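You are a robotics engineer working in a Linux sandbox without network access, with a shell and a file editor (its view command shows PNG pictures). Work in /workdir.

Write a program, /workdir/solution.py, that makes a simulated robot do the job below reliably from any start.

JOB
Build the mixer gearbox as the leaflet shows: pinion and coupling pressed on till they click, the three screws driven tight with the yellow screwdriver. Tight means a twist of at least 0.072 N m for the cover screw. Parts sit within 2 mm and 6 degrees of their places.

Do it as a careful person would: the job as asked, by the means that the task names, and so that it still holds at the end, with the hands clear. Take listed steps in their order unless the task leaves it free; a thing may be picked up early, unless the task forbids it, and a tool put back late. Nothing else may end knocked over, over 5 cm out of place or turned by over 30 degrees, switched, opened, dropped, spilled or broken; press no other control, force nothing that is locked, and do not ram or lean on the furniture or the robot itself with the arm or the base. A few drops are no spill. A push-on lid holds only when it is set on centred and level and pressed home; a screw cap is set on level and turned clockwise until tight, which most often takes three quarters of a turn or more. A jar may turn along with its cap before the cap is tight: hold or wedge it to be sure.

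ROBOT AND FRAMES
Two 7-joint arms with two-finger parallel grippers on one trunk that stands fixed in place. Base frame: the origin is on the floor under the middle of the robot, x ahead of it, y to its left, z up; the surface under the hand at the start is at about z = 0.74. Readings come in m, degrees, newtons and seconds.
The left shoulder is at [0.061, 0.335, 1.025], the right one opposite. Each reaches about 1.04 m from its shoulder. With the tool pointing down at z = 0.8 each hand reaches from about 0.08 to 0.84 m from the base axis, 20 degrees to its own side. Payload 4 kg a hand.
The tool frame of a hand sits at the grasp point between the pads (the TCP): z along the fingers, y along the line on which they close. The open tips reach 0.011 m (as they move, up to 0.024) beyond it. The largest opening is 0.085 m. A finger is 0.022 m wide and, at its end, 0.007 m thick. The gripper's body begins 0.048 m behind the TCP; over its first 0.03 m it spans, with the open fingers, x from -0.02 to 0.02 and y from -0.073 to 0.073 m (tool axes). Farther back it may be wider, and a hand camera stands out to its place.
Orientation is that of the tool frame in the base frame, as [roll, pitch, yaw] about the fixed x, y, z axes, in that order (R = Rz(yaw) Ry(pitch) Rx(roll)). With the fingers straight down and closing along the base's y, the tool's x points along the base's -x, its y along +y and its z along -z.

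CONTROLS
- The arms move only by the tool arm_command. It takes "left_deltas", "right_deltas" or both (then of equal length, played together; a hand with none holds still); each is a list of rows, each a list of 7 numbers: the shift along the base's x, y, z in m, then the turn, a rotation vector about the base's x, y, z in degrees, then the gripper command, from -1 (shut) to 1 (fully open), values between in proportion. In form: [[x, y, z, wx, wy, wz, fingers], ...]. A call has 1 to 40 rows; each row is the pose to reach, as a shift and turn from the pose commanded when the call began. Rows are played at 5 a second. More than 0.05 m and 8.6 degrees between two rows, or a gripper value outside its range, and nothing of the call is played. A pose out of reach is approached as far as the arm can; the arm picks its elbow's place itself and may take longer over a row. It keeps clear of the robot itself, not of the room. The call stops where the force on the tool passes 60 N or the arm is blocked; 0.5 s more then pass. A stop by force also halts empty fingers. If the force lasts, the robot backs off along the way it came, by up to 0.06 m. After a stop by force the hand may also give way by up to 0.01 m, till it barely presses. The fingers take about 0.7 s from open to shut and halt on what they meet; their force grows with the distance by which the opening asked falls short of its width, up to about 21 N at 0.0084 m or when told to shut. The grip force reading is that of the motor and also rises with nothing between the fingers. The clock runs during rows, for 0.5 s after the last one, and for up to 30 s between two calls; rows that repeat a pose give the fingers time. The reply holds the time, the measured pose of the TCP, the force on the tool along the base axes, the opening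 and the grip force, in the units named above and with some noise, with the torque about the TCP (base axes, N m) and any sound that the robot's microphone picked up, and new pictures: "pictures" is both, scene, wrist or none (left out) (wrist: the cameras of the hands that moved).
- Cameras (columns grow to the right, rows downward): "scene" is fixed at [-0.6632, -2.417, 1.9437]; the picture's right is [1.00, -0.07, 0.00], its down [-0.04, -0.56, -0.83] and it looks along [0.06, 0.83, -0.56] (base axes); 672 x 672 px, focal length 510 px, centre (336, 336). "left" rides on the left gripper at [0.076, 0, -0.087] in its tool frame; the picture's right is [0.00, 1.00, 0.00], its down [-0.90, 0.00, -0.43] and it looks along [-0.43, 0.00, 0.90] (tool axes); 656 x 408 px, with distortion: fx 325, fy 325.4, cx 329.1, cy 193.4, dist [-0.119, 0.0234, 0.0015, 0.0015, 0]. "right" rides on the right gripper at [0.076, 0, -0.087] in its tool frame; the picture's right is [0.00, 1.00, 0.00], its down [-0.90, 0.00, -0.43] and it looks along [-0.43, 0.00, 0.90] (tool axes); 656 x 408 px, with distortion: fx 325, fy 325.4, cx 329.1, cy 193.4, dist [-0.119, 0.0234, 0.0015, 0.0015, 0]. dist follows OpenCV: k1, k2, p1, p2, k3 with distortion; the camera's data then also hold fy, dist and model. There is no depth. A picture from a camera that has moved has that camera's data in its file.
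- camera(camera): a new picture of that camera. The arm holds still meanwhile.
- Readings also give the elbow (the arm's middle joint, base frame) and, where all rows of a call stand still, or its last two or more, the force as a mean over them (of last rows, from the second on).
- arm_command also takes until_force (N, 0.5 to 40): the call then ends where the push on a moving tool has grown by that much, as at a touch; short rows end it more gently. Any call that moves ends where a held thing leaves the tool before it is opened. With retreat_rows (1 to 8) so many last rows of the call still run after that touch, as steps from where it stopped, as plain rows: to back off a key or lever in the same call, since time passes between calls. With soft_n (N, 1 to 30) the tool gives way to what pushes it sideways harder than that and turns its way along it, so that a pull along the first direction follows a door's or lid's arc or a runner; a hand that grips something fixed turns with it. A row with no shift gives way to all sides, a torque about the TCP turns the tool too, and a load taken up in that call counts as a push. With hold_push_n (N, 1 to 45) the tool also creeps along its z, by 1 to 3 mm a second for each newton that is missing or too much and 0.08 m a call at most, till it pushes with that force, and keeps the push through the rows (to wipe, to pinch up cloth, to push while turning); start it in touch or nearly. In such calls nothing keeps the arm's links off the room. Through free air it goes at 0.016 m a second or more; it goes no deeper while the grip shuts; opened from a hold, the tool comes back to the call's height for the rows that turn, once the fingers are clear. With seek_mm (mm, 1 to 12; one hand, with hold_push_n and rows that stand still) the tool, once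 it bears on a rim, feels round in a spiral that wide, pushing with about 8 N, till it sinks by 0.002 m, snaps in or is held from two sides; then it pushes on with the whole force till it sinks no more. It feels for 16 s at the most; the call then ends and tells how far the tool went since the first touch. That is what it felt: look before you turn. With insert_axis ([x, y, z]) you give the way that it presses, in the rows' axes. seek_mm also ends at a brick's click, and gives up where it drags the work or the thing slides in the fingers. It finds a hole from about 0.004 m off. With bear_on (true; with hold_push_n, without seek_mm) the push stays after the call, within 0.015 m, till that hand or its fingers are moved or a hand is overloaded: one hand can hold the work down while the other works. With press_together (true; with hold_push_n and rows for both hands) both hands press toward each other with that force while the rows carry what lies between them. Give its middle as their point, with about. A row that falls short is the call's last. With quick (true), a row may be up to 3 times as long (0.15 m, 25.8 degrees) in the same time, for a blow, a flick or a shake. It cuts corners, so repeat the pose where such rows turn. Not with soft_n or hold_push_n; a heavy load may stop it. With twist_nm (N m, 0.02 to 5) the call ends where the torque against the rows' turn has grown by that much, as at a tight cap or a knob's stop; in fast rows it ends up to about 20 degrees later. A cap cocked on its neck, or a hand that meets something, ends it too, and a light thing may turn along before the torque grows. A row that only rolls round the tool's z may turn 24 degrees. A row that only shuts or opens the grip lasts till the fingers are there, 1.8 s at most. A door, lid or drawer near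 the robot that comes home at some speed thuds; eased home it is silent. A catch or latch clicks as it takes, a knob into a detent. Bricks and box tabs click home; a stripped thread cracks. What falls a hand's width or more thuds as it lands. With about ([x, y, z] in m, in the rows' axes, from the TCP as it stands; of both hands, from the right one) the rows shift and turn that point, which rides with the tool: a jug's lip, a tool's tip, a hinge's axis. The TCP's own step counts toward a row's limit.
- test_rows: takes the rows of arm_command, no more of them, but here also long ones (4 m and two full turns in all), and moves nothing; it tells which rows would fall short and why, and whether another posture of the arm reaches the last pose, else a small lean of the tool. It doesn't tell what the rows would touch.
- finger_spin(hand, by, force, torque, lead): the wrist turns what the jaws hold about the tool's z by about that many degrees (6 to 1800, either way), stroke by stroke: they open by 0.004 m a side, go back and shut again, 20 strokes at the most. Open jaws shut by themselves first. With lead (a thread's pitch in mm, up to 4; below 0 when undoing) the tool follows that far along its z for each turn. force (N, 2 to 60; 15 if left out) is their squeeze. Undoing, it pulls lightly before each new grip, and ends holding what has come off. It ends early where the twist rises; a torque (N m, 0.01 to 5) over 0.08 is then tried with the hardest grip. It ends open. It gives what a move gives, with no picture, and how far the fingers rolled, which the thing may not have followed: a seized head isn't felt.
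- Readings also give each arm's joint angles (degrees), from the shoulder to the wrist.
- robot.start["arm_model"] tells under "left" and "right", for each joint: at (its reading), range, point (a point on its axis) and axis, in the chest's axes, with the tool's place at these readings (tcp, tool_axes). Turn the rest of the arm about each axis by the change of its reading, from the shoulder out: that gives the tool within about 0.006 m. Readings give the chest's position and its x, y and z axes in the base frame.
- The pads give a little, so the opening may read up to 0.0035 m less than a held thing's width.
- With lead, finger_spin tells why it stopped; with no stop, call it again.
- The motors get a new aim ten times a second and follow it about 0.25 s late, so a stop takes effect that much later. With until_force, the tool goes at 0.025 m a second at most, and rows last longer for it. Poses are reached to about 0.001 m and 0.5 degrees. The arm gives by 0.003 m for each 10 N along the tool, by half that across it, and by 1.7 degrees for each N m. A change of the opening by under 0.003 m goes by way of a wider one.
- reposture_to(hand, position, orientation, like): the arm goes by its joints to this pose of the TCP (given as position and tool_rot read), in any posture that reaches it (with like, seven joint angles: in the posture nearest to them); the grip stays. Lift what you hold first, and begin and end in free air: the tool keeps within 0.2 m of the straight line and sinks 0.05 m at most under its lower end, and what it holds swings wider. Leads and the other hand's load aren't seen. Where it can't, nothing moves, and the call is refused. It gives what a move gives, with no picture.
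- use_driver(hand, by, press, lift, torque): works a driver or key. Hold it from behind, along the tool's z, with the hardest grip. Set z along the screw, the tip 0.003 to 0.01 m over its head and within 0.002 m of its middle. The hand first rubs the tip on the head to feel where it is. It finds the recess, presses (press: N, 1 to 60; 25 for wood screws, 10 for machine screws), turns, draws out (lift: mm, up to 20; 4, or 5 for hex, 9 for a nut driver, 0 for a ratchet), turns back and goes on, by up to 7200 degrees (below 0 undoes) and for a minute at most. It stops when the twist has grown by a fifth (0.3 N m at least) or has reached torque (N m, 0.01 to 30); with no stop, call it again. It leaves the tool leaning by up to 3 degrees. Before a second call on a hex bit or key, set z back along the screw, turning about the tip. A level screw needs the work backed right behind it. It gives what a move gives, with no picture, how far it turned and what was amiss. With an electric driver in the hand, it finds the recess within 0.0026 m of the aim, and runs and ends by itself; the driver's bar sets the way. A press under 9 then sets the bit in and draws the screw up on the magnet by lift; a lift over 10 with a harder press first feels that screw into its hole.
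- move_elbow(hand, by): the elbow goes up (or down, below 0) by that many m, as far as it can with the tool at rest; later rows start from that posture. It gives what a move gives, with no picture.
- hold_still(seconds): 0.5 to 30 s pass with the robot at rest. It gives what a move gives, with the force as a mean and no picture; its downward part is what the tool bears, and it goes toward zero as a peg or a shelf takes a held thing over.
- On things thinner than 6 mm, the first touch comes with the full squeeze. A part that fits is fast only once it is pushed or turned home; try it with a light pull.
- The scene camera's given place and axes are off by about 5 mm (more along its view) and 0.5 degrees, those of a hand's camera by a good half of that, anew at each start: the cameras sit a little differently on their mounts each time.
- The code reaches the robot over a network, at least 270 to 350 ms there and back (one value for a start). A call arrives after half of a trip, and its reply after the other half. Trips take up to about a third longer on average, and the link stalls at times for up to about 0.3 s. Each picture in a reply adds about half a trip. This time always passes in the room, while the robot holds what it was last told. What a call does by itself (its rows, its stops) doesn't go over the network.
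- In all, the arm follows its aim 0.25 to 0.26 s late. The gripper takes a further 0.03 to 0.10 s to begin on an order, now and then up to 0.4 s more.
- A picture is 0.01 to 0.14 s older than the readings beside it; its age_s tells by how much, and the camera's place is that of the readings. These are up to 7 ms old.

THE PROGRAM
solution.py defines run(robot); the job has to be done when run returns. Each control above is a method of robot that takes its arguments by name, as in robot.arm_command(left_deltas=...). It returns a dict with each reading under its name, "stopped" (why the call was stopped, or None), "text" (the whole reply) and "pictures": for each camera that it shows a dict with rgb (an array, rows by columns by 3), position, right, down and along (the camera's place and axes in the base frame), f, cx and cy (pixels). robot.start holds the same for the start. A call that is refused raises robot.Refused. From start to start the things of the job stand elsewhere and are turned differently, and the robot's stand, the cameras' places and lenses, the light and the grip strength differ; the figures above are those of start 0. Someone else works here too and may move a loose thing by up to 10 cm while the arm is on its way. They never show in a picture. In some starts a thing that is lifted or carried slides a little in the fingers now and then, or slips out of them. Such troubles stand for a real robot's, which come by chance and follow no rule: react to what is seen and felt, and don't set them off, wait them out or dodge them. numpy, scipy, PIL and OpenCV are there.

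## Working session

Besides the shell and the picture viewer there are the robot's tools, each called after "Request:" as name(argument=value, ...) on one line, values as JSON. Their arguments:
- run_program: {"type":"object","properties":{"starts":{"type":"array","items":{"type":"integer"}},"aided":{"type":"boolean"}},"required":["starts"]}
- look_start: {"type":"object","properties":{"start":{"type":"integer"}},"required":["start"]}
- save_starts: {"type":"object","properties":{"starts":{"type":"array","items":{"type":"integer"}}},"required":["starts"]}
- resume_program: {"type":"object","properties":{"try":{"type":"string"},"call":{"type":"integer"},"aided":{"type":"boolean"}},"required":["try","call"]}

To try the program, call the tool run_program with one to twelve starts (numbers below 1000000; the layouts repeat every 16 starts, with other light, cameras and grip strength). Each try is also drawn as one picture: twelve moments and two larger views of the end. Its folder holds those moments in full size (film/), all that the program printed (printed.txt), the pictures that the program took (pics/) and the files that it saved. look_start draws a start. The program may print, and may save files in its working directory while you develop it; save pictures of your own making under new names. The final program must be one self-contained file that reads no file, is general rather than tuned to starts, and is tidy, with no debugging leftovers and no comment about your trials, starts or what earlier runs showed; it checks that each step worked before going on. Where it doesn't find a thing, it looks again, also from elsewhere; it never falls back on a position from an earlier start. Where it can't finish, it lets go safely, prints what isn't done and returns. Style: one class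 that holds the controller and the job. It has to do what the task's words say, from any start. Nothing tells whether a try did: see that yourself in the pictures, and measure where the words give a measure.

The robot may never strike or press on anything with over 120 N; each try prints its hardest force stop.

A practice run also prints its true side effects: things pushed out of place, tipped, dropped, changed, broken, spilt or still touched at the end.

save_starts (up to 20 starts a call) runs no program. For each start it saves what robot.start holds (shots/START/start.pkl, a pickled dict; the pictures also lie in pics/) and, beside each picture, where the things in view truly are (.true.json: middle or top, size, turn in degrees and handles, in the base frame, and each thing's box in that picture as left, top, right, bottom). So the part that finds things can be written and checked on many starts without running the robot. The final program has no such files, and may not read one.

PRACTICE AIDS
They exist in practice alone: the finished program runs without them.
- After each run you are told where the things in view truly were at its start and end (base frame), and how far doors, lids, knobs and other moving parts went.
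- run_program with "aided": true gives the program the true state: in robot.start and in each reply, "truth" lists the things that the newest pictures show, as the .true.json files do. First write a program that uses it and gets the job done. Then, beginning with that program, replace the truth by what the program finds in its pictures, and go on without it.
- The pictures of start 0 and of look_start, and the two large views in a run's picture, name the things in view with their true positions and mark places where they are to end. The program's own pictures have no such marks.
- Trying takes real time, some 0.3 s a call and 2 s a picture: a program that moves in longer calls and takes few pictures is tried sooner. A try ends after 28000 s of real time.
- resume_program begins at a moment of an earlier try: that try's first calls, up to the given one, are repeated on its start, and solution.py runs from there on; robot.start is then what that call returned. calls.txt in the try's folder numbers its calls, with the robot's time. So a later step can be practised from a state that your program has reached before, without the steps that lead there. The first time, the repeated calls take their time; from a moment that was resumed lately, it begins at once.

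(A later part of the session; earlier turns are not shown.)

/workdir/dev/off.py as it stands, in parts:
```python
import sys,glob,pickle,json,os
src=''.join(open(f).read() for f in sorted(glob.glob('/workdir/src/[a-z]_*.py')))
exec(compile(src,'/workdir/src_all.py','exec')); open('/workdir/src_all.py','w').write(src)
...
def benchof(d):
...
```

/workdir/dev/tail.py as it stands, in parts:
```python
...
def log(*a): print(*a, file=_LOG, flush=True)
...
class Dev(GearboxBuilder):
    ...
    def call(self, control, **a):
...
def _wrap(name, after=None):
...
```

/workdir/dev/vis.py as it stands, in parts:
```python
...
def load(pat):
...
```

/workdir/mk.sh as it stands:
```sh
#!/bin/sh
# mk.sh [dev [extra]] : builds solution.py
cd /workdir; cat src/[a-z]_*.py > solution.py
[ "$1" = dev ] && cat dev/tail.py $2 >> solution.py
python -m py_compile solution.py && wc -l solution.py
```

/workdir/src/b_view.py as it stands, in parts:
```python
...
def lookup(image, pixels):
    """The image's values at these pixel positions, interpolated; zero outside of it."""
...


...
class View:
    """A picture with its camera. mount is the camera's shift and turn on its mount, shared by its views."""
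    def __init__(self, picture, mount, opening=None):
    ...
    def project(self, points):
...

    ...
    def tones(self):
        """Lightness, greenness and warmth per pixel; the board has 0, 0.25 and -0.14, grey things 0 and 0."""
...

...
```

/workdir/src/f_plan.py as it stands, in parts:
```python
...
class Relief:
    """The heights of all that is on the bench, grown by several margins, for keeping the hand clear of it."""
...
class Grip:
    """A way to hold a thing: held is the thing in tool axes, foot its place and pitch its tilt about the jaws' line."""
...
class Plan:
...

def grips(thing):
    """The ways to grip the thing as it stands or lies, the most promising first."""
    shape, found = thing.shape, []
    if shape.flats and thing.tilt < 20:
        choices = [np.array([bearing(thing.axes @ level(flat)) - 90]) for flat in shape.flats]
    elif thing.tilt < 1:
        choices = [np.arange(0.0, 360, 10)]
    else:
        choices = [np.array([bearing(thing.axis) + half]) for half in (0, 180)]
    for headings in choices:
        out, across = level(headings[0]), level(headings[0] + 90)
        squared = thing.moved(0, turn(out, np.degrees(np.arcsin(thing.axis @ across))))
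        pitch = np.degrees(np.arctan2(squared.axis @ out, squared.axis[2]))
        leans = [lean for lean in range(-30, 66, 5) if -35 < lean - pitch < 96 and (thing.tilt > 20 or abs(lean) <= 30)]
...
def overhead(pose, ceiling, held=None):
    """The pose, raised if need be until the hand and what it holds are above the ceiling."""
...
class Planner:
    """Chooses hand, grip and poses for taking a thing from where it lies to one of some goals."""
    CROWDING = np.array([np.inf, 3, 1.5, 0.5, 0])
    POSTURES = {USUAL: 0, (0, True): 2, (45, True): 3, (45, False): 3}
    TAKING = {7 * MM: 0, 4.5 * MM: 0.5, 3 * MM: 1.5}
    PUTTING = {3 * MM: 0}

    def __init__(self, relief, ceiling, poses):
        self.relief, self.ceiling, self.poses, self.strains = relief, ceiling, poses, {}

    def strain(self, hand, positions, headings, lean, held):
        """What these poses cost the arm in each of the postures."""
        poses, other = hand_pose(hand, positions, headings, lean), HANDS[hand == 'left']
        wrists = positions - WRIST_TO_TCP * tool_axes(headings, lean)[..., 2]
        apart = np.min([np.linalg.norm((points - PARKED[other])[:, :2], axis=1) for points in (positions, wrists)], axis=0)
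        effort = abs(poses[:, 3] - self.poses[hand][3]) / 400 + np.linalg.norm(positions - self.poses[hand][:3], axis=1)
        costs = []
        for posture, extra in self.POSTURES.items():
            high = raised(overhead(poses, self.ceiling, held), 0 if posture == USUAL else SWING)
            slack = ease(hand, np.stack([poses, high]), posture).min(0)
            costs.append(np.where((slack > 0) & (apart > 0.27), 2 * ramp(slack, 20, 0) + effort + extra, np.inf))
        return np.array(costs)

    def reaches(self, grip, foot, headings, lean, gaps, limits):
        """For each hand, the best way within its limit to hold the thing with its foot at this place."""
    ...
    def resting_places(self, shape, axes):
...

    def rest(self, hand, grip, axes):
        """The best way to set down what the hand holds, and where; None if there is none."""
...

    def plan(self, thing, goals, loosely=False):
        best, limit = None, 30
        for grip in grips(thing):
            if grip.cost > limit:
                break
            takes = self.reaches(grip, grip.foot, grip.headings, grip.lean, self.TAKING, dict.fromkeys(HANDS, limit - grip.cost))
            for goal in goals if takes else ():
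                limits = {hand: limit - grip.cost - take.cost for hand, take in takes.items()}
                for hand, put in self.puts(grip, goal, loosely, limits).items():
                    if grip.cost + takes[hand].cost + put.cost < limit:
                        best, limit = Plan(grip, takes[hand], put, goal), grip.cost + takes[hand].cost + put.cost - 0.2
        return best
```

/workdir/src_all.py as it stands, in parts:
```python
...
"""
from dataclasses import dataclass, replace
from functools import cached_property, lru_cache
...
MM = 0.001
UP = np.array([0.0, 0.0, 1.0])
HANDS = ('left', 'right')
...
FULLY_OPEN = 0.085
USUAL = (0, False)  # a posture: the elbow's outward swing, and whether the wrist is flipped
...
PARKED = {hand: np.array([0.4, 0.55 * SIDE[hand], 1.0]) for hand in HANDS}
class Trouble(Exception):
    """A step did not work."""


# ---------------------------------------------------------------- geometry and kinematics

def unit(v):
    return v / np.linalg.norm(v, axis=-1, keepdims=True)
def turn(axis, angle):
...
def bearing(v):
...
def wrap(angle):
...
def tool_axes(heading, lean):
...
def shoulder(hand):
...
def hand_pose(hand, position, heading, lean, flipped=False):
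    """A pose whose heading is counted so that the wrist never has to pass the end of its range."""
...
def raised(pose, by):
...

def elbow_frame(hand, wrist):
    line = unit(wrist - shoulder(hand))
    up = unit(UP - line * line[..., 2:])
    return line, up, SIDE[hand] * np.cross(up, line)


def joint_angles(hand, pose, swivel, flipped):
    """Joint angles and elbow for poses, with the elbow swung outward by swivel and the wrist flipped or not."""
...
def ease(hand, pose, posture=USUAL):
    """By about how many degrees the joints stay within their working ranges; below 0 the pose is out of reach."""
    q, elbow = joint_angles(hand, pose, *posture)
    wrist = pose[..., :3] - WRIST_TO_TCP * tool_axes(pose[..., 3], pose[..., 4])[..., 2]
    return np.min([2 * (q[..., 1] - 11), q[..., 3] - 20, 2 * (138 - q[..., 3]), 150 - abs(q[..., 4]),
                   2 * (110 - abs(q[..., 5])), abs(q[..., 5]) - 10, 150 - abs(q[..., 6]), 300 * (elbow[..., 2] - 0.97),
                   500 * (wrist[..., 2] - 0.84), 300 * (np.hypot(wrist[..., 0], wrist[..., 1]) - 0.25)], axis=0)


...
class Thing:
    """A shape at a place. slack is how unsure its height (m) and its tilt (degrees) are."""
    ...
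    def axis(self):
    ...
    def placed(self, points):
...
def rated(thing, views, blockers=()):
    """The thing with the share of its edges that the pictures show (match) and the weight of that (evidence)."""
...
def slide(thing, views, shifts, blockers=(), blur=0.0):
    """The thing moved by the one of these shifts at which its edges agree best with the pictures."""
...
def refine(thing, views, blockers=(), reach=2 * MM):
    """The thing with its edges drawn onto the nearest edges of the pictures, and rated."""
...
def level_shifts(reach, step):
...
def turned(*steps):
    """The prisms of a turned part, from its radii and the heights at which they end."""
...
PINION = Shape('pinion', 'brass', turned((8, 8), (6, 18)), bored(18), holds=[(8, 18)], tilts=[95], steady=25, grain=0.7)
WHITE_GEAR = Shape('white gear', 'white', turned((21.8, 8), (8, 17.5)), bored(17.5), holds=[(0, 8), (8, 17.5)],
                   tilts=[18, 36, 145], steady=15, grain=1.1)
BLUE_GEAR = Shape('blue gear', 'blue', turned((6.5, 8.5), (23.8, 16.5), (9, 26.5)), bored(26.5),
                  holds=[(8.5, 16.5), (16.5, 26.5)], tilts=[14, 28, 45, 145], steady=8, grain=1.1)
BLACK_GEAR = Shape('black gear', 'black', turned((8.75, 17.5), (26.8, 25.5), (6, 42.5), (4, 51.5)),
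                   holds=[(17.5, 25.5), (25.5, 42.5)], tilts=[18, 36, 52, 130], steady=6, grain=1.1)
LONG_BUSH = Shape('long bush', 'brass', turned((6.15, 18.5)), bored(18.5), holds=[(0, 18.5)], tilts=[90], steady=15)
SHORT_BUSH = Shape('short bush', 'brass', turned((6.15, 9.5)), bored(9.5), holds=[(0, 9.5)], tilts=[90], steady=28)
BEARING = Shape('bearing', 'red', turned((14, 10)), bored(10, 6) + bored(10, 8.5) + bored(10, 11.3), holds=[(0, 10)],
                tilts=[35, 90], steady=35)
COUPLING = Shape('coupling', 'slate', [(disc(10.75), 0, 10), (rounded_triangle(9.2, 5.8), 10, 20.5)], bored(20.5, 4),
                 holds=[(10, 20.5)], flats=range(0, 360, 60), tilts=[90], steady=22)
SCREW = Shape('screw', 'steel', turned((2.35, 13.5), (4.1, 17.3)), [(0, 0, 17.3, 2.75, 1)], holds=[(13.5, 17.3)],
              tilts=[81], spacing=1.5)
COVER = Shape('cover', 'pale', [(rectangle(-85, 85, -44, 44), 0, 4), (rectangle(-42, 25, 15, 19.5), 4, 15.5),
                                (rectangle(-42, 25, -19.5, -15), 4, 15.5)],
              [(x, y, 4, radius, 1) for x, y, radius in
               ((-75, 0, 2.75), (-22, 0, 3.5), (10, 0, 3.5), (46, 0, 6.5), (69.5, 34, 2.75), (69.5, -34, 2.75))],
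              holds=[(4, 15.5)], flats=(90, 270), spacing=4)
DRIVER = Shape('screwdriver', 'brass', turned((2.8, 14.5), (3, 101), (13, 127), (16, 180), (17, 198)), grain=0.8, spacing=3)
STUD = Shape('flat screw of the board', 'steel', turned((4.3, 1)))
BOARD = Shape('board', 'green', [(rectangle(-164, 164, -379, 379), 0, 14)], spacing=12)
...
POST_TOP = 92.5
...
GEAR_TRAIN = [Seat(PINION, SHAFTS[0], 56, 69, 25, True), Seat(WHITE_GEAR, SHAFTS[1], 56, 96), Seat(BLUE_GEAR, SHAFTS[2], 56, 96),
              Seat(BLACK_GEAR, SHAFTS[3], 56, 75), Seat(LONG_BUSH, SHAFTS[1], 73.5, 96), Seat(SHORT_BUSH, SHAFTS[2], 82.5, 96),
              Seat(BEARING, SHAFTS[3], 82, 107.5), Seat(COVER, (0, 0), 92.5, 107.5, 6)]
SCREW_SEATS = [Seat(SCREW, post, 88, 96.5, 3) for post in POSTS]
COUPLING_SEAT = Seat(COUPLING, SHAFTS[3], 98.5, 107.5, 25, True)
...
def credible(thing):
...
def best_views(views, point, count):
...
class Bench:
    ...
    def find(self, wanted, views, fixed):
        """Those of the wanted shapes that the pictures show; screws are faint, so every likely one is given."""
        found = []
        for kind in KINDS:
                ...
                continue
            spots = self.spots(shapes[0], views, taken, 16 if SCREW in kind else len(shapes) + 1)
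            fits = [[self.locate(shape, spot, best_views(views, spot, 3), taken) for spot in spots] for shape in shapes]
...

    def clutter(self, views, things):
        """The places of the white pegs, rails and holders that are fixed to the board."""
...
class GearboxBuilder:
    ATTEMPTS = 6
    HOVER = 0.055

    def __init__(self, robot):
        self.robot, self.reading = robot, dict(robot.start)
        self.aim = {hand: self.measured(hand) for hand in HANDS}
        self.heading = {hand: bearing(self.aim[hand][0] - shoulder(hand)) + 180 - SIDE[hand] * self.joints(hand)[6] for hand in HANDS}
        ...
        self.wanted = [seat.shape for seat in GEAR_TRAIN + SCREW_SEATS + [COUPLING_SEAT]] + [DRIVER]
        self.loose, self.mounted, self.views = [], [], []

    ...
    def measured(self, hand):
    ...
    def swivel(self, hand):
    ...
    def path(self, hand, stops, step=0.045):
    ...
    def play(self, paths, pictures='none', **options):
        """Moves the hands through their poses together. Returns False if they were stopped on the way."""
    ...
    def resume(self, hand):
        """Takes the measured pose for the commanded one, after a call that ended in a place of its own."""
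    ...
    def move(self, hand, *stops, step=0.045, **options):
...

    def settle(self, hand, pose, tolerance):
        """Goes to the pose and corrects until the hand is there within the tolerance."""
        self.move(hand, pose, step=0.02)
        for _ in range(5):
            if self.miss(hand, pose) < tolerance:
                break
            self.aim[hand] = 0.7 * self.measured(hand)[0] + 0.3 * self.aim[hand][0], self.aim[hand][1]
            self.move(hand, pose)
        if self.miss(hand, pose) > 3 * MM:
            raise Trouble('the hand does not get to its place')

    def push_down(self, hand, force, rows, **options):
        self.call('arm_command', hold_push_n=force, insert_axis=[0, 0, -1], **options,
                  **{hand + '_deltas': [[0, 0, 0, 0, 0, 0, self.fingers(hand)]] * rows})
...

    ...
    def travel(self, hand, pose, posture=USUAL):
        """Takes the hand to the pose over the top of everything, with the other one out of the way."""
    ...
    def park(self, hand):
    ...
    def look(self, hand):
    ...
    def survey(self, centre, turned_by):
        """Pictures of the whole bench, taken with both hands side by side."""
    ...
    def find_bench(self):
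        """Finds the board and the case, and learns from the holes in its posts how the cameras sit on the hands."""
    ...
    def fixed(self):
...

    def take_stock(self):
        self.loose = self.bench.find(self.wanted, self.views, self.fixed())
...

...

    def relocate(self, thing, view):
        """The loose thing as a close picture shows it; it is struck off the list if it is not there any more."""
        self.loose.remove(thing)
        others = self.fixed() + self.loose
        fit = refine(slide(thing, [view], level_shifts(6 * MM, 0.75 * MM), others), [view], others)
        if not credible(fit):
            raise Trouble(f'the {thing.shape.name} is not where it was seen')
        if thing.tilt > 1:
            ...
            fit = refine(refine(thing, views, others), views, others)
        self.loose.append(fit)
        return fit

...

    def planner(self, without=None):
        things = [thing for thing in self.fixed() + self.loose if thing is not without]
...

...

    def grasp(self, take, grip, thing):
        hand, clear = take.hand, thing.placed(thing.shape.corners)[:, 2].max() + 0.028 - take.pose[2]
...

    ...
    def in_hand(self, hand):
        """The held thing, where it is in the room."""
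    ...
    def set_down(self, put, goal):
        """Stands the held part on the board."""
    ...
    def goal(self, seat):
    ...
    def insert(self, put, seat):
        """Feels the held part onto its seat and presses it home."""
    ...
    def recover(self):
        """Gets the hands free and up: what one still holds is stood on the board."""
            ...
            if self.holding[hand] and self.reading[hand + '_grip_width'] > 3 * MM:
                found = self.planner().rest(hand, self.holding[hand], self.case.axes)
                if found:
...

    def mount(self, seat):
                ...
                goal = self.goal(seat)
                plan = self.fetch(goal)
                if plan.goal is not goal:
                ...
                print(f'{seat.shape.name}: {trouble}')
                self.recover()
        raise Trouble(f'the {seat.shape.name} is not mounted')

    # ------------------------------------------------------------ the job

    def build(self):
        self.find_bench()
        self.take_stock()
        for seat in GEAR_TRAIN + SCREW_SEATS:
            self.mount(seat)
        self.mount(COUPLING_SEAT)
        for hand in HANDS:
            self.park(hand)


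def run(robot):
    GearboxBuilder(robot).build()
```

```bash
cd /workdir && cat > /tmp/ed.py <<'EOF'
def sub(f,a,b):
    f='/workdir/src/'+[x for x in __import__('os').listdir('/workdir/src') if x.startswith(f+'_') and x.endswith('.py')][0] if len(f)==1 else f
    s=open(f).read(); assert s.count(a)==1,(f,a[:80],s.count(a)); open(f,'w').write(s.replace(a,b))
def between(f,a,b,new):
    f='/workdir/src/'+[x for x in __import__('os').listdir('/workdir/src') if x.startswith(f+'_') and x.endswith('.py')][0] if len(f)==1 else f
    s=open(f).read(); assert s.count(a)==1,(a,s.count(a)); i=s.index(a); j=s.index(b,i+1) if b else len(s); open(f,'w').write(s[:i]+new+s[j:])
EOF
python - <<'EOF'
import sys; sys.path.insert(0,'/tmp')
from ed import *
sub('a','from dataclasses import','from collections import Counter\nfrom dataclasses import')
sub('a','150 - abs(q[..., 4]),','165 - abs(q[..., 4]),')
sub('a','2 * (110 - abs(q[..., 5]))','2 * (112 - abs(q[..., 5]))')
sub('a','''def elbow_frame(''','''def swung(pose, centre, angle):
    """The pose turned about the vertical through the centre."""
    return np.array([*centre + turn(UP, angle) @ (pose[:3] - centre), pose[3] + angle, pose[4]])


def elbow_frame(''')
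open('/workdir/src/b_view.py','a').write('''
def find_bit(view, near, search):
    """The pixel, within search of near, at which the held screwdriver's black bit joins its shaft; or None."""
    offsets = np.arange(-search - 8, search + 8, 0.25)
    pixels = near + np.stack(np.meshgrid(offsets, offsets), -1)
    light = np.minimum(np.exp(lookup(view.tones[..., 0], pixels)), 0.65)

    def mean(right, down, width, height):
        return np.roll(cv2.blur(light, (4 * width + 1, 4 * height + 1)), (-round(4 * down), -round(4 * right)), (0, 1))

    contrast = (mean(-5.5, -2, 2, 4) + mean(5.5, -2, 2, 4) + 2 * mean(0, 1.5, 8, 3)) / 4 - mean(0, -2, 9, 4)
    contrast *= np.linalg.norm(pixels - near, axis=-1) < search
    weight = np.maximum(contrast - 0.9 * contrast.max(), 0)
    weight *= np.linalg.norm(pixels - pixels.reshape(-1, 2)[contrast.argmax()], axis=-1) < 3
    return (pixels * weight[..., None]).sum((0, 1)) / weight.sum() if contrast.max() > 0.12 else None

''')
sub('d',"turned((2.8, 14.5), (3, 101), (13, 127), (16, 180), (17, 198))","turned((2.9, 14.5), (3, 102), (13, 126.5), (16, 190), (15.9, 201))")
sub('f','''    shape, found = thing.shape, []
''','''    shape, found = thing.shape, []
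    if shape is DRIVER:
        return list(handle_grips(thing))
''')
sub('f','''def grips(thing):''','''def handle_grips(driver):
    """Grips on the screwdriver's handle, slanting so that the hand camera sees the bit and the arm reaches far."""
    heading, lean = bearing(driver.axis), driver.tilt - 31
    axes = tool_axes(heading, lean)
    for cost, (along, above) in enumerate(product((160, 152, 168), (6, 7.5, 9, 11))):
        position = driver.placed([0, 0, along * MM]) + above * MM * UP
        held = Thing(DRIVER, (driver.foot - position) @ axes, axes.T @ driver.axes)
        yield Grip(held, driver.foot, 0.033, np.array([heading]), lean, driver.tilt, cost / 2)


def grips(thing):''')
sub('f','''    def __init__(self, relief, ceiling, poses):
        self.relief, self.ceiling, self.poses, self.strains = relief, ceiling, poses, {}
''','''    def __init__(self, relief, ceiling, poses, postures):
        self.relief, self.ceiling, self.poses, self.postures, self.strains = relief, ceiling, poses, postures, {}
''')
sub('f','''    POSTURES = {USUAL: 0, (0, True): 2, (45, True): 3, (45, False): 3}
''','')
s=open('/workdir/src/f_plan.py').read().replace('self.POSTURES','self.postures'); open('/workdir/src/f_plan.py','w').write(s)
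sub('f','''    def plan(self, thing, goals, loosely=False):''','''    def borrow(self, hand, tool):
        """A plan for this hand to take a tool and to put it back where it lay."""
        plans = [Plan(grip, take, take, tool) for grip in grips(tool)
                 for take in self.reaches(grip, grip.foot, grip.headings, grip.lean, self.TAKING, {hand: 30}).values()]
        return min(plans, key=lambda plan: plan.grip.cost + plan.take.cost, default=None)

    def plan(self, thing, goals, loosely=False):''')

sub('g','''    HOVER = 0.055
''','''    HOVER = 0.055
    POSTURES = {USUAL: 0, (0, True): 2, (45, True): 3, (45, False): 3}  # with what each costs in planning
    DRIVING_HAND, DRIVING_POSTURE = 'right', (80, True)
    STROKE, PRESS, TWIST = 100, 6, 0.1
''')
between('g','    def settle(','    def push_down(','''    def settle(self, hand, pose, tolerance):
        """Goes to the pose and corrects until the hand, or the foot of what it holds, is there within the tolerance."""
        point = self.holding[hand].held.foot if self.holding[hand] else np.zeros(3)
        for tries_left in range(6, -1, -1):
            self.move(hand, pose, step=0.02)
            position, axes = self.measured(hand)
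            error = position - pose[:3] + (axes - tool_axes(*pose[3:])) @ point
            if np.linalg.norm(error) < (tolerance if tries_left else 3 * MM):
                return
            self.aim[hand] = pose[:3] + 0.7 * error, self.aim[hand][1]
        raise Trouble('the hand does not get to its place')

''')
between('g','    def take_stock(','    def relocate(','''    def take_stock(self, afresh=True):
        """Lists the loose things that the latest survey shows; unless afresh, those that it confirms are kept."""
        known = [thing for thing in self.loose
                 if not afresh and credible(rated(thing, best_views(self.views, thing.middle, 3), self.fixed()))]
        missing = Counter(self.wanted) - Counter(thing.shape for thing in known)
        self.loose = known + self.bench.find(missing, self.views, self.fixed() + known)
        self.clutter = self.bench.clutter(self.views, self.fixed() + self.loose)

    def pick_out(self, shape):
        """The loose thing of this shape; if there is none, the bench is looked over again, from other sides too."""
        for turned_by in (None, 0, 30, -30):
            if turned_by is not None:
                self.views = self.survey(self.bench.board.foot + BOARD.height * UP, turned_by)
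                self.take_stock(afresh=turned_by != 0)
            things = [thing for thing in self.loose if thing.shape is shape]
            if things:
                return min(things, key=lambda thing: (self.doubts(thing), -thing.evidence))
        raise Missing(f'the {shape.name} was not found')

    def doubts(self, thing):
        """How often a thing of this shape at this place has come to nothing."""
        return sum(other.shape is thing.shape and np.linalg.norm(other.middle - thing.middle) < 0.008 for other in self.struck)

    def strike(self, thing):
        self.loose.remove(thing)
        self.struck.append(thing)

''')
sub('a','''    """A step did not work."""
''','''    """A step did not work."""


class Missing(Trouble):
    """A thing is nowhere to be seen."""
''')
sub('g',"self.loose, self.mounted, self.views = [], [], []","self.loose, self.mounted, self.struck, self.views = [], [], [], []")
sub('g','''        self.loose.remove(thing)
        others = self.fixed() + self.loose
        fit = refine(slide(thing, [view], level_shifts(6 * MM, 0.75 * MM), others), [view], others)
        if not credible(fit):
            raise''','''        others = [other for other in self.fixed() + self.loose if other is not thing]
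        fit = refine(slide(thing, [view], level_shifts(6 * MM, 0.75 * MM), others), [view], others)
        if not credible(fit):
            self.strike(thing)
            raise''')
sub('g',"        self.loose.append(fit)\n","        self.loose[self.loose.index(thing)] = fit\n")
between('g','    def planner(','    def grasp(','''    def planner(self, shape, without=None):
        things = [thing for thing in self.fixed() + self.loose if thing is not without]
        return Planner(Relief(self.bench, things, self.clutter), self.ceiling, {hand: self.pose(hand) for hand in HANDS},
                       {(0, True): 0, (20, True): 0} if shape is DRIVER else self.POSTURES)

    def plan(self, thing, goal):
        """A plan for taking the thing to the goal, or else to a free spot where it stands upright."""
        planner = self.planner(thing.shape, thing)
        if thing.shape is DRIVER:
            plan = planner.borrow(self.DRIVING_HAND, thing)
        else:
            direct = thing.tilt < (20 if thing.shape is COVER else 1) or thing.shape is SCREW
            plan = direct and planner.plan(thing, [goal]) or planner.plan(thing, planner.resting_places(thing.shape, goal.axes), True)
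        if not plan:
            self.strike(thing)
            raise Trouble(f'there is no way to grip the {thing.shape.name}')
        return plan

    def fetch(self, shape, goal=None):
        """Picks up a thing, a part for its goal, and returns the plan that it was gripped for."""
        thing = self.pick_out(shape)
        plan = self.plan(thing, goal)
        for _ in range(3):
            take = plan.take
            self.opening[take.hand] = min(take.opening + 0.02, FULLY_OPEN)
            self.travel(take.hand, raised(take.pose, self.HOVER), take.posture)
            thing = self.relocate(thing, self.look(take.hand))
            plan = self.plan(thing, goal)
            if plan.take.hand == take.hand and abs(wrap(plan.take.pose[3] - take.pose[3])) < 25:
                break
        self.grasp(plan.take, plan.grip, thing)
        return plan

''')
sub('g',"found = self.planner().rest(","found = self.planner(self.holding[hand].held.shape).rest(")
sub('g',"plan = self.fetch(goal)","plan = self.fetch(seat.shape, goal)")
sub('g','''                self.recover()
        raise Trouble(f'the {seat.shape.name} is not mounted')
''','''                self.recover()
                if isinstance(trouble, Missing):
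                    break
        raise Trouble(f'the {seat.shape.name} is not mounted')

    # ------------------------------------------------------------ driving the screws

    def driving_pose(self, hand, tip, heading):
        """The pose in which the held screwdriver stands upright with its tip at this place."""
        held = self.holding[hand].held
        lean = np.degrees(np.arctan2(held.axis[0], -held.axis[2]))
        heading = self.heading[hand] + wrap(heading - self.heading[hand])
        return np.array([*tip - tool_axes(heading, lean) @ held.foot, heading, lean])

    def sight_bit(self, hand):
        """Two points of the line on which the camera shows the tip of the held screwdriver, as a point and a way."""
        view, driver = self.look(hand), self.in_hand(hand)
        ring = driver.placed([0, 0, DRIVER.prisms[0][2]])
        mark = ring + 2.4 * MM * unit(np.cross(driver.axis, np.cross(view.place - ring, driver.axis)))
        pixel = find_bit(view, view.project(mark), 14)
        if pixel is None:
            raise Trouble('the screwdriver has shifted in the fingers')
        return view.place + driver.foot - mark, view.ray(pixel)

    def correct_bit(self, hand, tip):
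        """Notes that the tip of the held screwdriver is at this place; the handle stays between the pads."""
        (position, axes), held = self.measured(hand), self.holding[hand].held
        foot = (tip - position) @ axes
        swing = np.cross(held.axis, unit(held.foot - held.axis * (held.axis @ held.foot) - foot))
        self.holding[hand].held = replace(held, foot=foot, axes=Rotation.from_rotvec(swing).as_matrix() @ held.axes)

    def gauge_bit(self, hand, seat, heading):
        """Finds the tip by resting it on the cover beside the screw."""
        spot = self.case.placed(np.array([*0.8 * seat.xy, POST_TOP + 4]) * MM)
        self.travel(hand, self.driving_pose(hand, spot + 0.008 * UP, heading), self.DRIVING_POSTURE)
        self.push_down(hand, 3, 8)
        eye, ray = self.sight_bit(hand)
        self.correct_bit(hand, eye + ray * (spot - eye)[2] / ray[2])
        self.move(hand, raised(self.pose(hand), 0.016))

    def lower_elbow(self, hand):
        if self.swivel(hand) < self.DRIVING_POSTURE[0] - 15:
            elbow = joint_angles(hand, self.pose(hand), *self.DRIVING_POSTURE)[1]
            self.call('move_elbow', hand=hand, by=float(elbow[2] - self.reading[hand + '_elbow'][2]))

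    def stroke(self, hand, recess, heading):
        """Sets the bit into the recess and turns. Returns where the tip then is and whether the twist stopped it."""
        self.settle(hand, self.driving_pose(hand, recess + 0.006 * UP, heading), 0.7 * MM)
        self.push_down(hand, self.PRESS, 4)
        poses = [swung(self.pose(hand), recess, -angle) for angle in np.linspace(0, self.STROKE, 14)[1:]]
        self.play({hand: poses}, hold_push_n=self.PRESS, insert_axis=[0, 0, -1], twist_nm=self.TWIST)
        stopped = self.reading['stopped'] or ''
        self.resume(hand)
        eye, ray = self.sight_bit(hand)
        tip = self.in_hand(hand).foot
        seated = abs(tip[2] - recess[2]) < 2.5 * MM and np.linalg.norm(np.cross(recess - eye, ray)) < 2.5 * MM
        tip = eye + ray * (ray @ ((recess + tip) / 2 - eye if seated else tip - eye))
        self.correct_bit(hand, tip)
        self.note_stroke(hand, recess, tip, seated, stopped)
        self.move(hand, raised(self.pose(hand), recess[2] + 0.007 - tip[2]))
        return tip if seated else None, 'twist' in stopped

    def drive(self, hand, seat):
        """Drives a screw in, stroke by stroke, until it withstands the twist twice in a row."""
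        recess = self.goal(seat).placed([0, 0, SCREW.height - 3 * MM])
        heading = bearing(recess - shoulder(hand)) + self.STROKE / 2
        self.gauge_bit(hand, seat, heading)
        stops = 0
        for _ in range(40):
            self.move(hand, self.driving_pose(hand, recess + 0.008 * UP, heading))
            self.lower_elbow(hand)
            tip, stopped = self.stroke(hand, recess, heading)
            if tip is not None:
                recess[2] += 0.4 * (tip[2] - recess[2]) - 0.12 * MM
                stops = stops + 1 if stopped else 0
            if stops == 2:
                return
        raise Trouble('a screw does not get tight')

    def put_back(self, plan):
        """Lays the screwdriver down where it lay."""
        hand, held, place = plan.take.hand, self.holding[plan.take.hand].held, plan.goal
        heading, lean = bearing(place.axis), place.tilt + np.degrees(np.arctan2(held.axis[0], -held.axis[2]))
        pose = hand_pose(hand, place.foot - tool_axes(heading, lean) @ held.foot, heading, lean, True)
        self.set_down(replace(plan.put, pose=pose), place)

    def tighten(self):
        plan = self.fetch(DRIVER)
        hand = plan.take.hand
        self.move(hand, self.overhead(hand, np.array([*self.pose(hand)[:4], -20])))
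        for seat in SCREW_SEATS:
            self.drive(hand, seat)
        self.put_back(plan)
''')
sub('g','''        self.mount(COUPLING_SEAT)
''','''        self.tighten()
        self.mount(COUPLING_SEAT)
''')
sub('e',"16 if SCREW in kind else len(shapes) + 1","16 if SCREW in kind else len(shapes) + 2")
EOF
cat >> dev/tail.py <<'EOF'
def _screw(s, p):
    c = [q for q in s.truth if q['name'] == 'cover screw' and np.linalg.norm((q['centre'] - p)[:2]) < .008]
    return c and ('scr', (c[0]['centre'] - p)[:2] * 1000, c[0]['yaw'], c[0]['foot_top_z'][1], c[0]['tilt'])
def _ns(s, hand, recess, tip, seated, stopped):
    h = s.holding[hand].held; r = s.reading
    log('   S v%d'%s.n, 'tip', (tip - recess) * 1000, 'rz %.1f'%(recess[2]*1000), 'held', h.foot * 1000, 'hd %.0f ln %.1f sw %.0f'%(s.pose(hand)[3]-bearing(recess-shoulder(hand)), s.pose(hand)[4], s.swivel(hand)), 'F', r[hand+'_force'], 'T', r[hand+'_ft_torque'][2], '' if seated else 'MISS', stopped[:60], *(_screw(s, recess) or ()))
Dev.note_stroke = _ns
_wrap('stroke'); _wrap('gauge_bit', lambda s, r, hand, *a: log('   gauged', s.holding[hand].held.foot * 1000))
_wrap('drive', lambda s, r, *a: log('TIGHT t%.0f rt%.0f #%d'%(s.reading['time'], _time.time()-s.t0, s.calls)))
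EOF
cat > dev/x1.py <<'EOF'
_build = Dev.build
def build(s):
    s.find_bench(); s.take_stock(); c = s.case.foot[:2]
    if not any(np.linalg.norm(c - p) < .01 for p in ((.59,-.1),(.69,0))):
        for seat in GEAR_TRAIN + SCREW_SEATS + [COUPLING_SEAT]: s.mount(seat)
        return
    for seat in GEAR_TRAIN[-1:] + SCREW_SEATS: s.mount(seat)
    plan = s.fetch(DRIVER); hand = 'right'
    s.move(hand, s.overhead(hand, np.array([*s.pose(hand)[:4], -20])))
    for k, seat in enumerate(SCREW_SEATS):
        s.PRESS = (6, 10, 8)[k]
        try: s.drive(hand, seat)
        except Trouble as e: log(e); continue
        if k < 2:
            recess = s.in_hand(hand).foot - .007 * UP; recess[:2] = s.goal(seat).foot[:2]
            for tw in (.15, .2, .3, .5):
                s.TWIST = tw; log('twist', tw)
                s.move(hand, s.driving_pose(hand, recess + 0.008 * UP, bearing(recess - shoulder(hand)) + 50)); s.lower_elbow(hand)
                s.stroke(hand, recess, bearing(recess - shoulder(hand)) + 50)
            s.TWIST = .1
    s.put_back(plan); s.park(hand)
Dev.build = build
EOF
./mk.sh dev dev/x1.py; python - <<'EOF'
import sys,time; sys.path.insert(0,'/workdir/dev')
from off import *
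d='/workdir/runs/021_start13'
sv,case,B=benchof(d); t0=time.time()
ALL=[PINION,WHITE_GEAR,BLUE_GEAR,BLACK_GEAR,LONG_BUSH,SHORT_BUSH,BEARING,COVER,SCREW,SCREW,SCREW,COUPLING,DRIVER]
F=B.find(Counter(ALL),sv,[case]); print(time.time()-t0)
for f in F: print(f.shape.name,np.round((f.middle-case.foot)*1000,1),'%.2f %.1f %.1f'%(f.match,f.evidence,f.tilt),f.foot if f.shape is DRIVER else '')
drv=[f for f in F if f.shape is DRIVER][0]
P=Planner(Relief(B,[case]+[f for f in F if f.shape is COUPLING],B.clutter(sv,[case]+F)),.884,{h:hand_pose(h,PARKED[h],180,10) for h in HANDS},{(0,True):0,(20,True):0})
p=P.borrow('right',drv); print(p and (p.take,p.grip.cost,p.grip.held.foot))
for f in sorted(glob.glob('runs/017_start13/v_*'))[3:16]:
    k=pickle.load(open(f,'rb'))
    if k['hand']=='right': print(find_bit(View(k['pic'],np.zeros(6)),np.array([332.,52]),14),end=' ')
EOF
```

```text
1616 solution.py
30.126655101776123
cover [  29.  -245.3   17.7] 0.73 33.1 0.2 
screwdriver [-130.3 -266.5   11.7] 0.47 16.5 86.2 [ 0.4589 -0.4675  0.7592]
blue gear [-34.9 196.8  13.2] 0.57 17.0 0.0 
white gear [-179.5  193.9    8.7] 0.57 15.8 0.0 
black gear [-100.   335.1   25.7] 0.59 18.2 0.0 
bearing [-185.    19.8    5. ] 0.70 19.8 0.0 
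pinion [125.9  89.8   9. ] 0.48 9.1 0.0 
long bush [-35.9 326.1   9.2] 0.60 9.6 0.0 
short bush [ 53.2 326.2   4.7] 0.62 7.6 0.0 
coupling [-183.  -104.4   10.2] 0.64 14.7 0.0 
screw [ -88.  -293.5    8.6] 0.53 7.3 0.0 
screw [96.2 64.7  8.6] 0.46 6.2 0.0 
screw [106.4 -78.3   8.6] 0.42 5.5 0.0 
(Reach(hand='right', pose=array([ 0.4601, -0.3079,  0.7788, 89.5641, 55.1997]), posture=(0, True), opening=0.047, cost=np.float64(0.5615139143550905)), 1.0, array([0.075 , 0.    , 0.1423]))
[335.0227  49.5364] [334.9344  49.6667] [334.8783  50.0165] [334.3191  49.8082] [332.3898  47.3668] [332.4204  46.9203] [331.2118  48.8233] [331.0842  49.0812] [331.2008  47.7565] [331.1813  47.4896] [329.3276  50.6103] [329.3093  50.3756] 
```

Request:
run_program(starts=[13,14,0,1,2,3,5,7], aided=true)

```text
start 13: the program ran to its end; ended at 1453 s after 742 calls; force stops 0; side effects: none; picture: runs/022_start13/film.png
truly, at the start (base frame, m): white gear middle [0.41, 0.094, 0.763], turned 37.0 degrees; blue gear middle [0.555, 0.097, 0.767], turned -95.0 degrees; black gear middle [0.49, 0.235, 0.78], turned 20.0 degrees; long bush middle [0.554, 0.226, 0.763], turned -113.0 degrees; short bush middle [0.643, 0.226, 0.759], turned 170.0 degrees; ball bearing middle [0.405, -0.08, 0.759], turned 117.0 degrees; gearbox cover middle [0.619, -0.345, 0.772], turned -84.0 degrees; brass pinion middle [0.716, -0.01, 0.763], turned -41.0 degrees; cover screw middle [0.696, -0.178, 0.763], turned -41.0 degrees; cover screw middle [0.686, -0.035, 0.763], turned 57.0 degrees; cover screw middle [0.502, -0.393, 0.763], turned 146.0 degrees; drive coupling middle [0.409, -0.203, 0.764], turned 40.0 degrees; gear case middle [0.59, -0.1, 0.802], turned -90.0 degrees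; cross screwdriver middle [0.46, -0.365, 0.769], turned -90.0 degrees; green work board middle [0.565, -0.1, 0.752], turned -90.0 degrees; leaflet middle [0.858, -0.157, 0.873], turned -87.0 degrees
truly, at the end (base frame, m): white gear middle [0.41, 0.094, 0.763], turned 37.0 degrees; blue gear middle [0.555, 0.097, 0.767], turned -95.0 degrees; black gear middle [0.49, 0.235, 0.78], turned 20.0 degrees; ball bearing middle [0.405, -0.08, 0.759], turned 117.0 degrees; gearbox cover middle [0.589, -0.1, 0.855], turned -90.0 degrees; brass pinion middle [0.716, -0.01, 0.763], turned -41.0 degrees; cover screw middle [0.556, -0.169, 0.851], turned -44.0 degrees; cover screw middle [0.624, -0.168, 0.851], turned -21.0 degrees; cover screw middle [0.59, -0.025, 0.846], turned 51.0 degrees; drive coupling middle [0.409, -0.202, 0.764], turned 40.0 degrees; cross screwdriver middle [0.45, -0.355, 0.769], turned -85.0 degrees

start 14: the program ran to its end; ended at 475 s after 151 calls; force stops 0; side effects: none; picture: runs/022_start14/film.png
truly, at the start (base frame, m): white gear middle [0.783, 0.253, 0.763], turned -107.0 degrees; blue gear middle [0.798, 0.021, 0.767], turned 97.0 degrees; black gear middle [0.508, 0.176, 0.78], turned -12.0 degrees; long bush middle [0.609, 0.146, 0.763], turned -167.0 degrees; short bush middle [0.627, 0.324, 0.759], turned 8.0 degrees; ball bearing middle [0.569, -0.122, 0.759], turned 134.0 degrees; gearbox cover middle [0.725, -0.23, 0.772], turned -90.0 degrees; brass pinion middle [0.665, 0.255, 0.763], turned -29.0 degrees; cover screw middle [0.52, -0.025, 0.763], turned -35.0 degrees; cover screw middle [0.617, 0.035, 0.763], turned -169.0 degrees; cover screw middle [0.505, -0.127, 0.763], turned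 -57.0 degrees; drive coupling middle [0.504, 0.077, 0.764], turned -179.0 degrees; cross screwdriver middle [0.56, -0.265, 0.769], turned -90.0 degrees; gear case middle [0.69, 0.0, 0.802], turned -90.0 degrees; green work board middle [0.665, 0.0, 0.752], turned -90.0 degrees
truly, at the end (base frame, m): white gear middle [0.783, 0.253, 0.763], turned -107.0 degrees; blue gear middle [0.798, 0.021, 0.767], turned 97.0 degrees; black gear middle [0.508, 0.176, 0.78], turned -12.0 degrees; long bush middle [0.609, 0.146, 0.763], turned -167.0 degrees; short bush middle [0.627, 0.324, 0.759], turned 8.0 degrees; ball bearing middle [0.569, -0.122, 0.759], turned 134.0 degrees; gearbox cover middle [0.69, -0.001, 0.855], turned -90.0 degrees; brass pinion middle [0.665, 0.255, 0.763], turned -29.0 degrees; cover screw middle [0.69, 0.074, 0.851], turned -33.0 degrees; cover screw middle [0.617, 0.035, 0.763], turned -169.0 degrees; cover screw middle [0.724, -0.07, 0.851], turned -36.0 degrees; drive coupling middle [0.504, 0.077, 0.764], turned -179.0 degrees; gear case middle [0.69, -0.001, 0.802], turned -90.0 degrees; green work board middle [0.665, 0.0, 0.752], turned -90.0 degrees; cross screwdriver middle [0.56, -0.265, 0.769], turned -90.0 degrees; leaflet middle [1.0, -0.009, 0.873], turned -90.0 degrees
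screw: the screw is not where it was seen
screw: the screw is not where it was seen
screw: the screw is not where it was seen
screw: the screw is not where it was seen
screw: the screw is not where it was seen
screw: there is no way to grip the screw
screw: there is no way to grip the screw
FAILED

start 0: the program ran to its end; ended at 743 s after 300 calls; force stops 0; side effects: none; picture: runs/022_start0/film.png
truly, at the start (base frame, m): white gear middle [0.492, 0.011, 0.763], turned 68.0 degrees; blue gear middle [0.468, 0.285, 0.767], turned 115.0 degrees; black gear middle [0.583, 0.326, 0.78], turned -118.0 degrees; long bush middle [0.734, -0.055, 0.763], turned -89.0 degrees; ball bearing middle [0.43, 0.074, 0.745], turned -72.0 degrees; gearbox cover middle [0.641, -0.235, 0.772], turned 13.0 degrees; brass pinion middle [0.568, -0.083, 0.763], turned -55.0 degrees; cover screw middle [0.765, -0.139, 0.763], turned 7.0 degrees; cover screw middle [0.515, 0.065, 0.763], turned 179.0 degrees; cover screw middle [0.76, -0.204, 0.763], turned 28.0 degrees; drive coupling middle [0.462, 0.153, 0.764], turned 168.0 degrees; gear case middle [0.64, 0.0, 0.802], turned -90.0 degrees; cross screwdriver middle [0.51, -0.265, 0.769], turned -90.0 degrees; green work board middle [0.615, 0.0, 0.752], turned -90.0 degrees
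truly, at the end (base frame, m): black gear middle [0.639, -0.046, 0.836], turned -179.0 degrees; ball bearing middle [0.639, -0.046, 0.841], turned -25.0 degrees; gearbox cover middle [0.64, 0.0, 0.855], turned -90.0 degrees; cover screw middle [0.605, -0.069, 0.851], turned 8.0 degrees; cover screw middle [0.64, 0.075, 0.851], turned -179.0 degrees; cover screw middle [0.673, -0.069, 0.851], turned 27.0 degrees; drive coupling middle [0.637, -0.046, 0.863], turned 170.0 degrees; gear case middle [0.64, 0.0, 0.802], turned -90.0 degrees; green work board middle [0.615, 0.0, 0.752], turned -90.0 degrees; leaflet middle [0.903, -0.073, 0.873], turned -91.0 degrees; cross screwdriver middle [0.51, -0.265, 0.769], turned -90.0 degrees

start 1: the program ran to its end; ended at 768 s after 304 calls; force stops 0; side effects: none; picture: runs/022_start1/film.png
truly, at the start (base frame, m): white gear middle [0.676, 0.207, 0.763], turned -105.0 degrees; blue gear middle [0.401, 0.262, 0.767], turned -85.0 degrees; black gear middle [0.651, 0.306, 0.78], turned -29.0 degrees; long bush middle [0.589, 0.399, 0.763], turned -45.0 degrees; short bush middle [0.394, -0.112, 0.746], turned -90.0 degrees; ball bearing middle [0.5, 0.251, 0.759], turned 25.0 degrees; gearbox cover middle [0.653, -0.185, 0.772], turned 12.0 degrees; brass pinion middle [0.547, 0.387, 0.763], turned 38.0 degrees; cover screw middle [0.541, 0.171, 0.763], turned 23.0 degrees; cover screw middle [0.696, -0.033, 0.763], turned -176.0 degrees; cover screw middle [0.469, -0.091, 0.763], turned -51.0 degrees; drive coupling middle [0.505, 0.126, 0.764], turned 53.0 degrees; cross screwdriver middle [0.46, -0.215, 0.769], turned -90.0 degrees; gear case middle [0.59, 0.05, 0.802], turned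 -90.0 degrees; green work board middle [0.565, 0.05, 0.752], turned -90.0 degrees
truly, at the end (base frame, m): black gear middle [0.59, 0.004, 0.836], turned -90.0 degrees; gearbox cover middle [0.59, 0.05, 0.855], turned -90.0 degrees; cover screw middle [0.59, 0.125, 0.851], turned 23.0 degrees; cover screw middle [0.556, -0.019, 0.851], turned -180.0 degrees; cover screw middle [0.624, -0.019, 0.851], turned -53.0 degrees; drive coupling middle [0.591, 0.006, 0.863], turned 50.0 degrees; gear case middle [0.59, 0.05, 0.802], turned -90.0 degrees; green work board middle [0.565, 0.05, 0.752], turned -90.0 degrees; cross screwdriver middle [0.46, -0.215, 0.769], turned -90.0 degrees; leaflet middle [0.873, 0.149, 0.873], turned -84.0 degrees
short bush: there is no way to grip the short bush
short bush: the arm cannot change its posture: it found no way there; nothing moved

start 2: the program ran to its end; ended at 983 s after 369 calls; force stops 0; side effects: none; picture: runs/022_start2/film.png
truly, at the start (base frame, m): white gear middle [0.485, -0.02, 0.757], turned -83.0 degrees; blue gear middle [0.534, 0.143, 0.767], turned 10.0 degrees; black gear middle [0.764, 0.241, 0.78], turned 99.0 degrees; long bush middle [0.773, 0.187, 0.763], turned 152.0 degrees; short bush middle [0.619, -0.16, 0.759], turned 176.0 degrees; ball bearing middle [0.646, -0.409, 0.759], turned 47.0 degrees; gearbox cover middle [0.75, -0.277, 0.772], turned -64.0 degrees; brass pinion middle [0.701, 0.299, 0.763], turned 36.0 degrees; cover screw middle [0.53, -0.058, 0.763], turned -170.0 degrees; cover screw middle [0.537, -0.166, 0.763], turned 124.0 degrees; drive coupling middle [0.508, -0.241, 0.764], turned -41.0 degrees; cross screwdriver middle [0.56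, -0.315, 0.769], turned -90.0 degrees; gear case middle [0.69, -0.05, 0.802], turned -90.0 degrees; green work board middle [0.665, -0.05, 0.752], turned -90.0 degrees
truly, at the end (base frame, m): black gear middle [0.69, -0.096, 0.836], turned 78.0 degrees; gearbox cover middle [0.69, -0.051, 0.855], turned -90.0 degrees; cover screw middle [0.724, -0.12, 0.851], turned 42.0 degrees; cover screw middle [0.69, 0.024, 0.851], turned 171.0 degrees; cover screw middle [0.656, -0.12, 0.851], turned -57.0 degrees; drive coupling middle [0.692, -0.098, 0.863], turned -30.0 degrees; gear case middle [0.69, -0.051, 0.802], turned -90.0 degrees; green work board middle [0.665, -0.05, 0.752], turned -90.0 degrees; leaflet middle [0.976, -0.058, 0.873], turned -94.0 degrees; cross screwdriver middle [0.56, -0.315, 0.769], turned -90.0 degrees
screw: the screw is not in the fingers as it should be
screw: the screw does not go onto its seat
screw: there is no way to grip the screw
screw: there is no way to grip the screw

start 3: the program ran to its end; ended at 770 s after 315 calls; force stops 0; side effects: none; picture: runs/022_start3/film.png
truly, at the start (base frame, m): white gear middle [0.504, 0.177, 0.763], turned 28.0 degrees; blue gear middle [0.673, 0.049, 0.767], turned -100.0 degrees; black gear middle [0.712, 0.135, 0.78], turned 146.0 degrees; long bush middle [0.571, 0.011, 0.763], turned -99.0 degrees; short bush middle [0.533, 0.226, 0.759], turned -168.0 degrees; ball bearing middle [0.504, 0.008, 0.759], turned -103.0 degrees; gearbox cover middle [0.702, -0.343, 0.772], turned -117.0 degrees; brass pinion middle [0.582, 0.06, 0.763], turned 18.0 degrees; cover screw middle [0.747, -0.081, 0.763], turned 31.0 degrees; cover screw middle [0.46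, -0.063, 0.763], turned -30.0 degrees; cover screw middle [0.459, -0.092, 0.763], turned -96.0 degrees; drive coupling middle [0.743, -0.124, 0.764], turned -164.0 degrees; cross screwdriver middle [0.51, -0.365, 0.769], turned -90.0 degrees; gear case middle [0.64, -0.1, 0.802], turned -90.0 degrees; green work board middle [0.615, -0.1, 0.752], turned -90.0 degrees
truly, at the end (base frame, m): white gear middle [0.64, -0.078, 0.819], turned 70.0 degrees; long bush middle [0.64, -0.078, 0.837], turned -108.0 degrees; gearbox cover middle [0.64, -0.101, 0.855], turned -90.0 degrees; brass pinion middle [0.64, -0.049, 0.819], turned 8.0 degrees; cover screw middle [0.674, -0.17, 0.851], turned 26.0 degrees; cover screw middle [0.642, -0.026, 0.853], turned -18.0 degrees; cover screw middle [0.606, -0.173, 0.855], turned -111.0 degrees; drive coupling middle [0.638, -0.147, 0.863], turned -160.0 degrees; gear case middle [0.64, -0.101, 0.802], turned -90.0 degrees; green work board middle [0.615, -0.1, 0.752], turned -90.0 degrees; cross screwdriver middle [0.51, -0.365, 0.769], turned -90.0 degrees; leaflet middle [0.938, -0.122, 0.873], turned -86.0 degrees
long bush: the long bush is not where it was seen
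cover: the move was stopped: stopped in row 7 (right hand): the held thing left the tool; the commanded pose is now the measured one

start 5: the program ran to its end; ended at 843 s after 336 calls; force stops 0; side effects: none; picture: runs/022_start5/film.png
truly, at the start (base frame, m): white gear middle [0.394, 0.08, 0.76], turned 159.0 degrees; blue gear middle [0.71, 0.13, 0.767], turned 62.0 degrees; black gear middle [0.418, 0.275, 0.78], turned -145.0 degrees; long bush middle [0.419, -0.225, 0.763], turned -41.0 degrees; short bush middle [0.688, 0.03, 0.759], turned -77.0 degrees; ball bearing middle [0.701, -0.133, 0.759], turned 149.0 degrees; gearbox cover middle [0.619, -0.275, 0.772], turned -86.0 degrees; brass pinion middle [0.639, 0.356, 0.763], turned 47.0 degrees; cover screw middle [0.581, -0.113, 0.763], turned -138.0 degrees; cover screw middle [0.471, -0.075, 0.763], turned -6.0 degrees; cover screw middle [0.425, -0.178, 0.763], turned 116.0 degrees; drive coupling middle [0.376, -0.144, 0.75], turned 86.0 degrees; gear case middle [0.59, 0.0, 0.802], turned -90.0 degrees; cross screwdriver middle [0.46, -0.265, 0.769], turned -90.0 degrees; green work board middle [0.565, 0.0, 0.752], turned -90.0 degrees
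truly, at the end (base frame, m): white gear middle [0.59, 0.022, 0.819], turned 104.0 degrees; blue gear middle [0.59, -0.01, 0.823], turned 2.0 degrees; black gear middle [0.59, -0.047, 0.836], turned 148.0 degrees; gearbox cover middle [0.59, 0.0, 0.855], turned -90.0 degrees; cover screw middle [0.624, -0.069, 0.851], turned -125.0 degrees; cover screw middle [0.59, 0.075, 0.851], turned -2.0 degrees; cover screw middle [0.556, -0.069, 0.851], turned 115.0 degrees; drive coupling middle [0.588, -0.047, 0.863], turned -171.0 degrees; gear case middle [0.59, 0.0, 0.802], turned -90.0 degrees; green work board middle [0.565, 0.0, 0.752], turned -90.0 degrees; cross screwdriver middle [0.46, -0.265, 0.769], turned -90.0 degrees; leaflet middle [0.905, 0.024, 0.873], turned -96.0 degrees; mailer front wall middle [0.702, 0.0, 0.611], turned to 0.0 degrees (shut 90.0, open 0.0); label feeder middle [0.741, -0.3, 0.647], turned -90.0 degrees
truly, parts that move: mailer front wall turns from 90 (shut) to 0 (open) degrees: 0 at the start, 0 to 0 on the way, 0 at the end

start 7: the program ran to its end; ended at 837 s after 322 calls; force stops 0; side effects: none; picture: runs/022_start7/film.png
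truly, at the start (base frame, m): white gear middle [0.463, 0.122, 0.763], turned -162.0 degrees; blue gear middle [0.383, 0.261, 0.754], turned 110.0 degrees; black gear middle [0.703, 0.271, 0.78], turned 65.0 degrees; long bush middle [0.691, -0.077, 0.763], turned 162.0 degrees; short bush middle [0.575, 0.299, 0.759], turned 154.0 degrees; ball bearing middle [0.408, -0.004, 0.759], turned -112.0 degrees; gearbox cover middle [0.625, -0.13, 0.772], turned -90.0 degrees; brass pinion middle [0.506, 0.213, 0.763], turned 38.0 degrees; cover screw middle [0.54, -0.013, 0.763], turned -168.0 degrees; cover screw middle [0.376, 0.034, 0.749], turned 110.0 degrees; cover screw middle [0.498, -0.16, 0.763], turned -105.0 degrees; drive coupling middle [0.7, -0.028, 0.764], turned 0.0 degrees; gear case middle [0.59, 0.1, 0.802], turned -90.0 degrees; cross screwdriver middle [0.46, -0.165, 0.769], turned -90.0 degrees; green work board middle [0.565, 0.1, 0.752], turned -90.0 degrees
truly, at the end (base frame, m): black gear middle [0.59, 0.054, 0.836], turned 9.0 degrees; gearbox cover middle [0.59, 0.1, 0.855], turned -90.0 degrees; brass pinion middle [0.59, 0.152, 0.819], turned 98.0 degrees; cover screw middle [0.624, 0.031, 0.851], turned -170.0 degrees; cover screw middle [0.59, 0.175, 0.851], turned -114.0 degrees; drive coupling middle [0.7, -0.028, 0.764], turned 0.0 degrees; gear case middle [0.59, 0.1, 0.802], turned -90.0 degrees; green work board middle [0.565, 0.1, 0.752], turned -90.0 degrees; cross screwdriver middle [0.46, -0.165, 0.769], turned -90.0 degrees; leaflet middle [0.902, 0.153, 0.873], turned -82.0 degrees
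blue gear: the move was stopped: stopped in row 7 (right hand): the held thing left the tool; the commanded pose is now the measured one
screw: the screw is not in the fingers as it should be
screw: there is no way to grip the screw
screw: there is no way to grip the screw
screw: there is no way to grip the screw
screw: the screw is not where it was seen
screw: there is no way to grip the screw
FAILED
```

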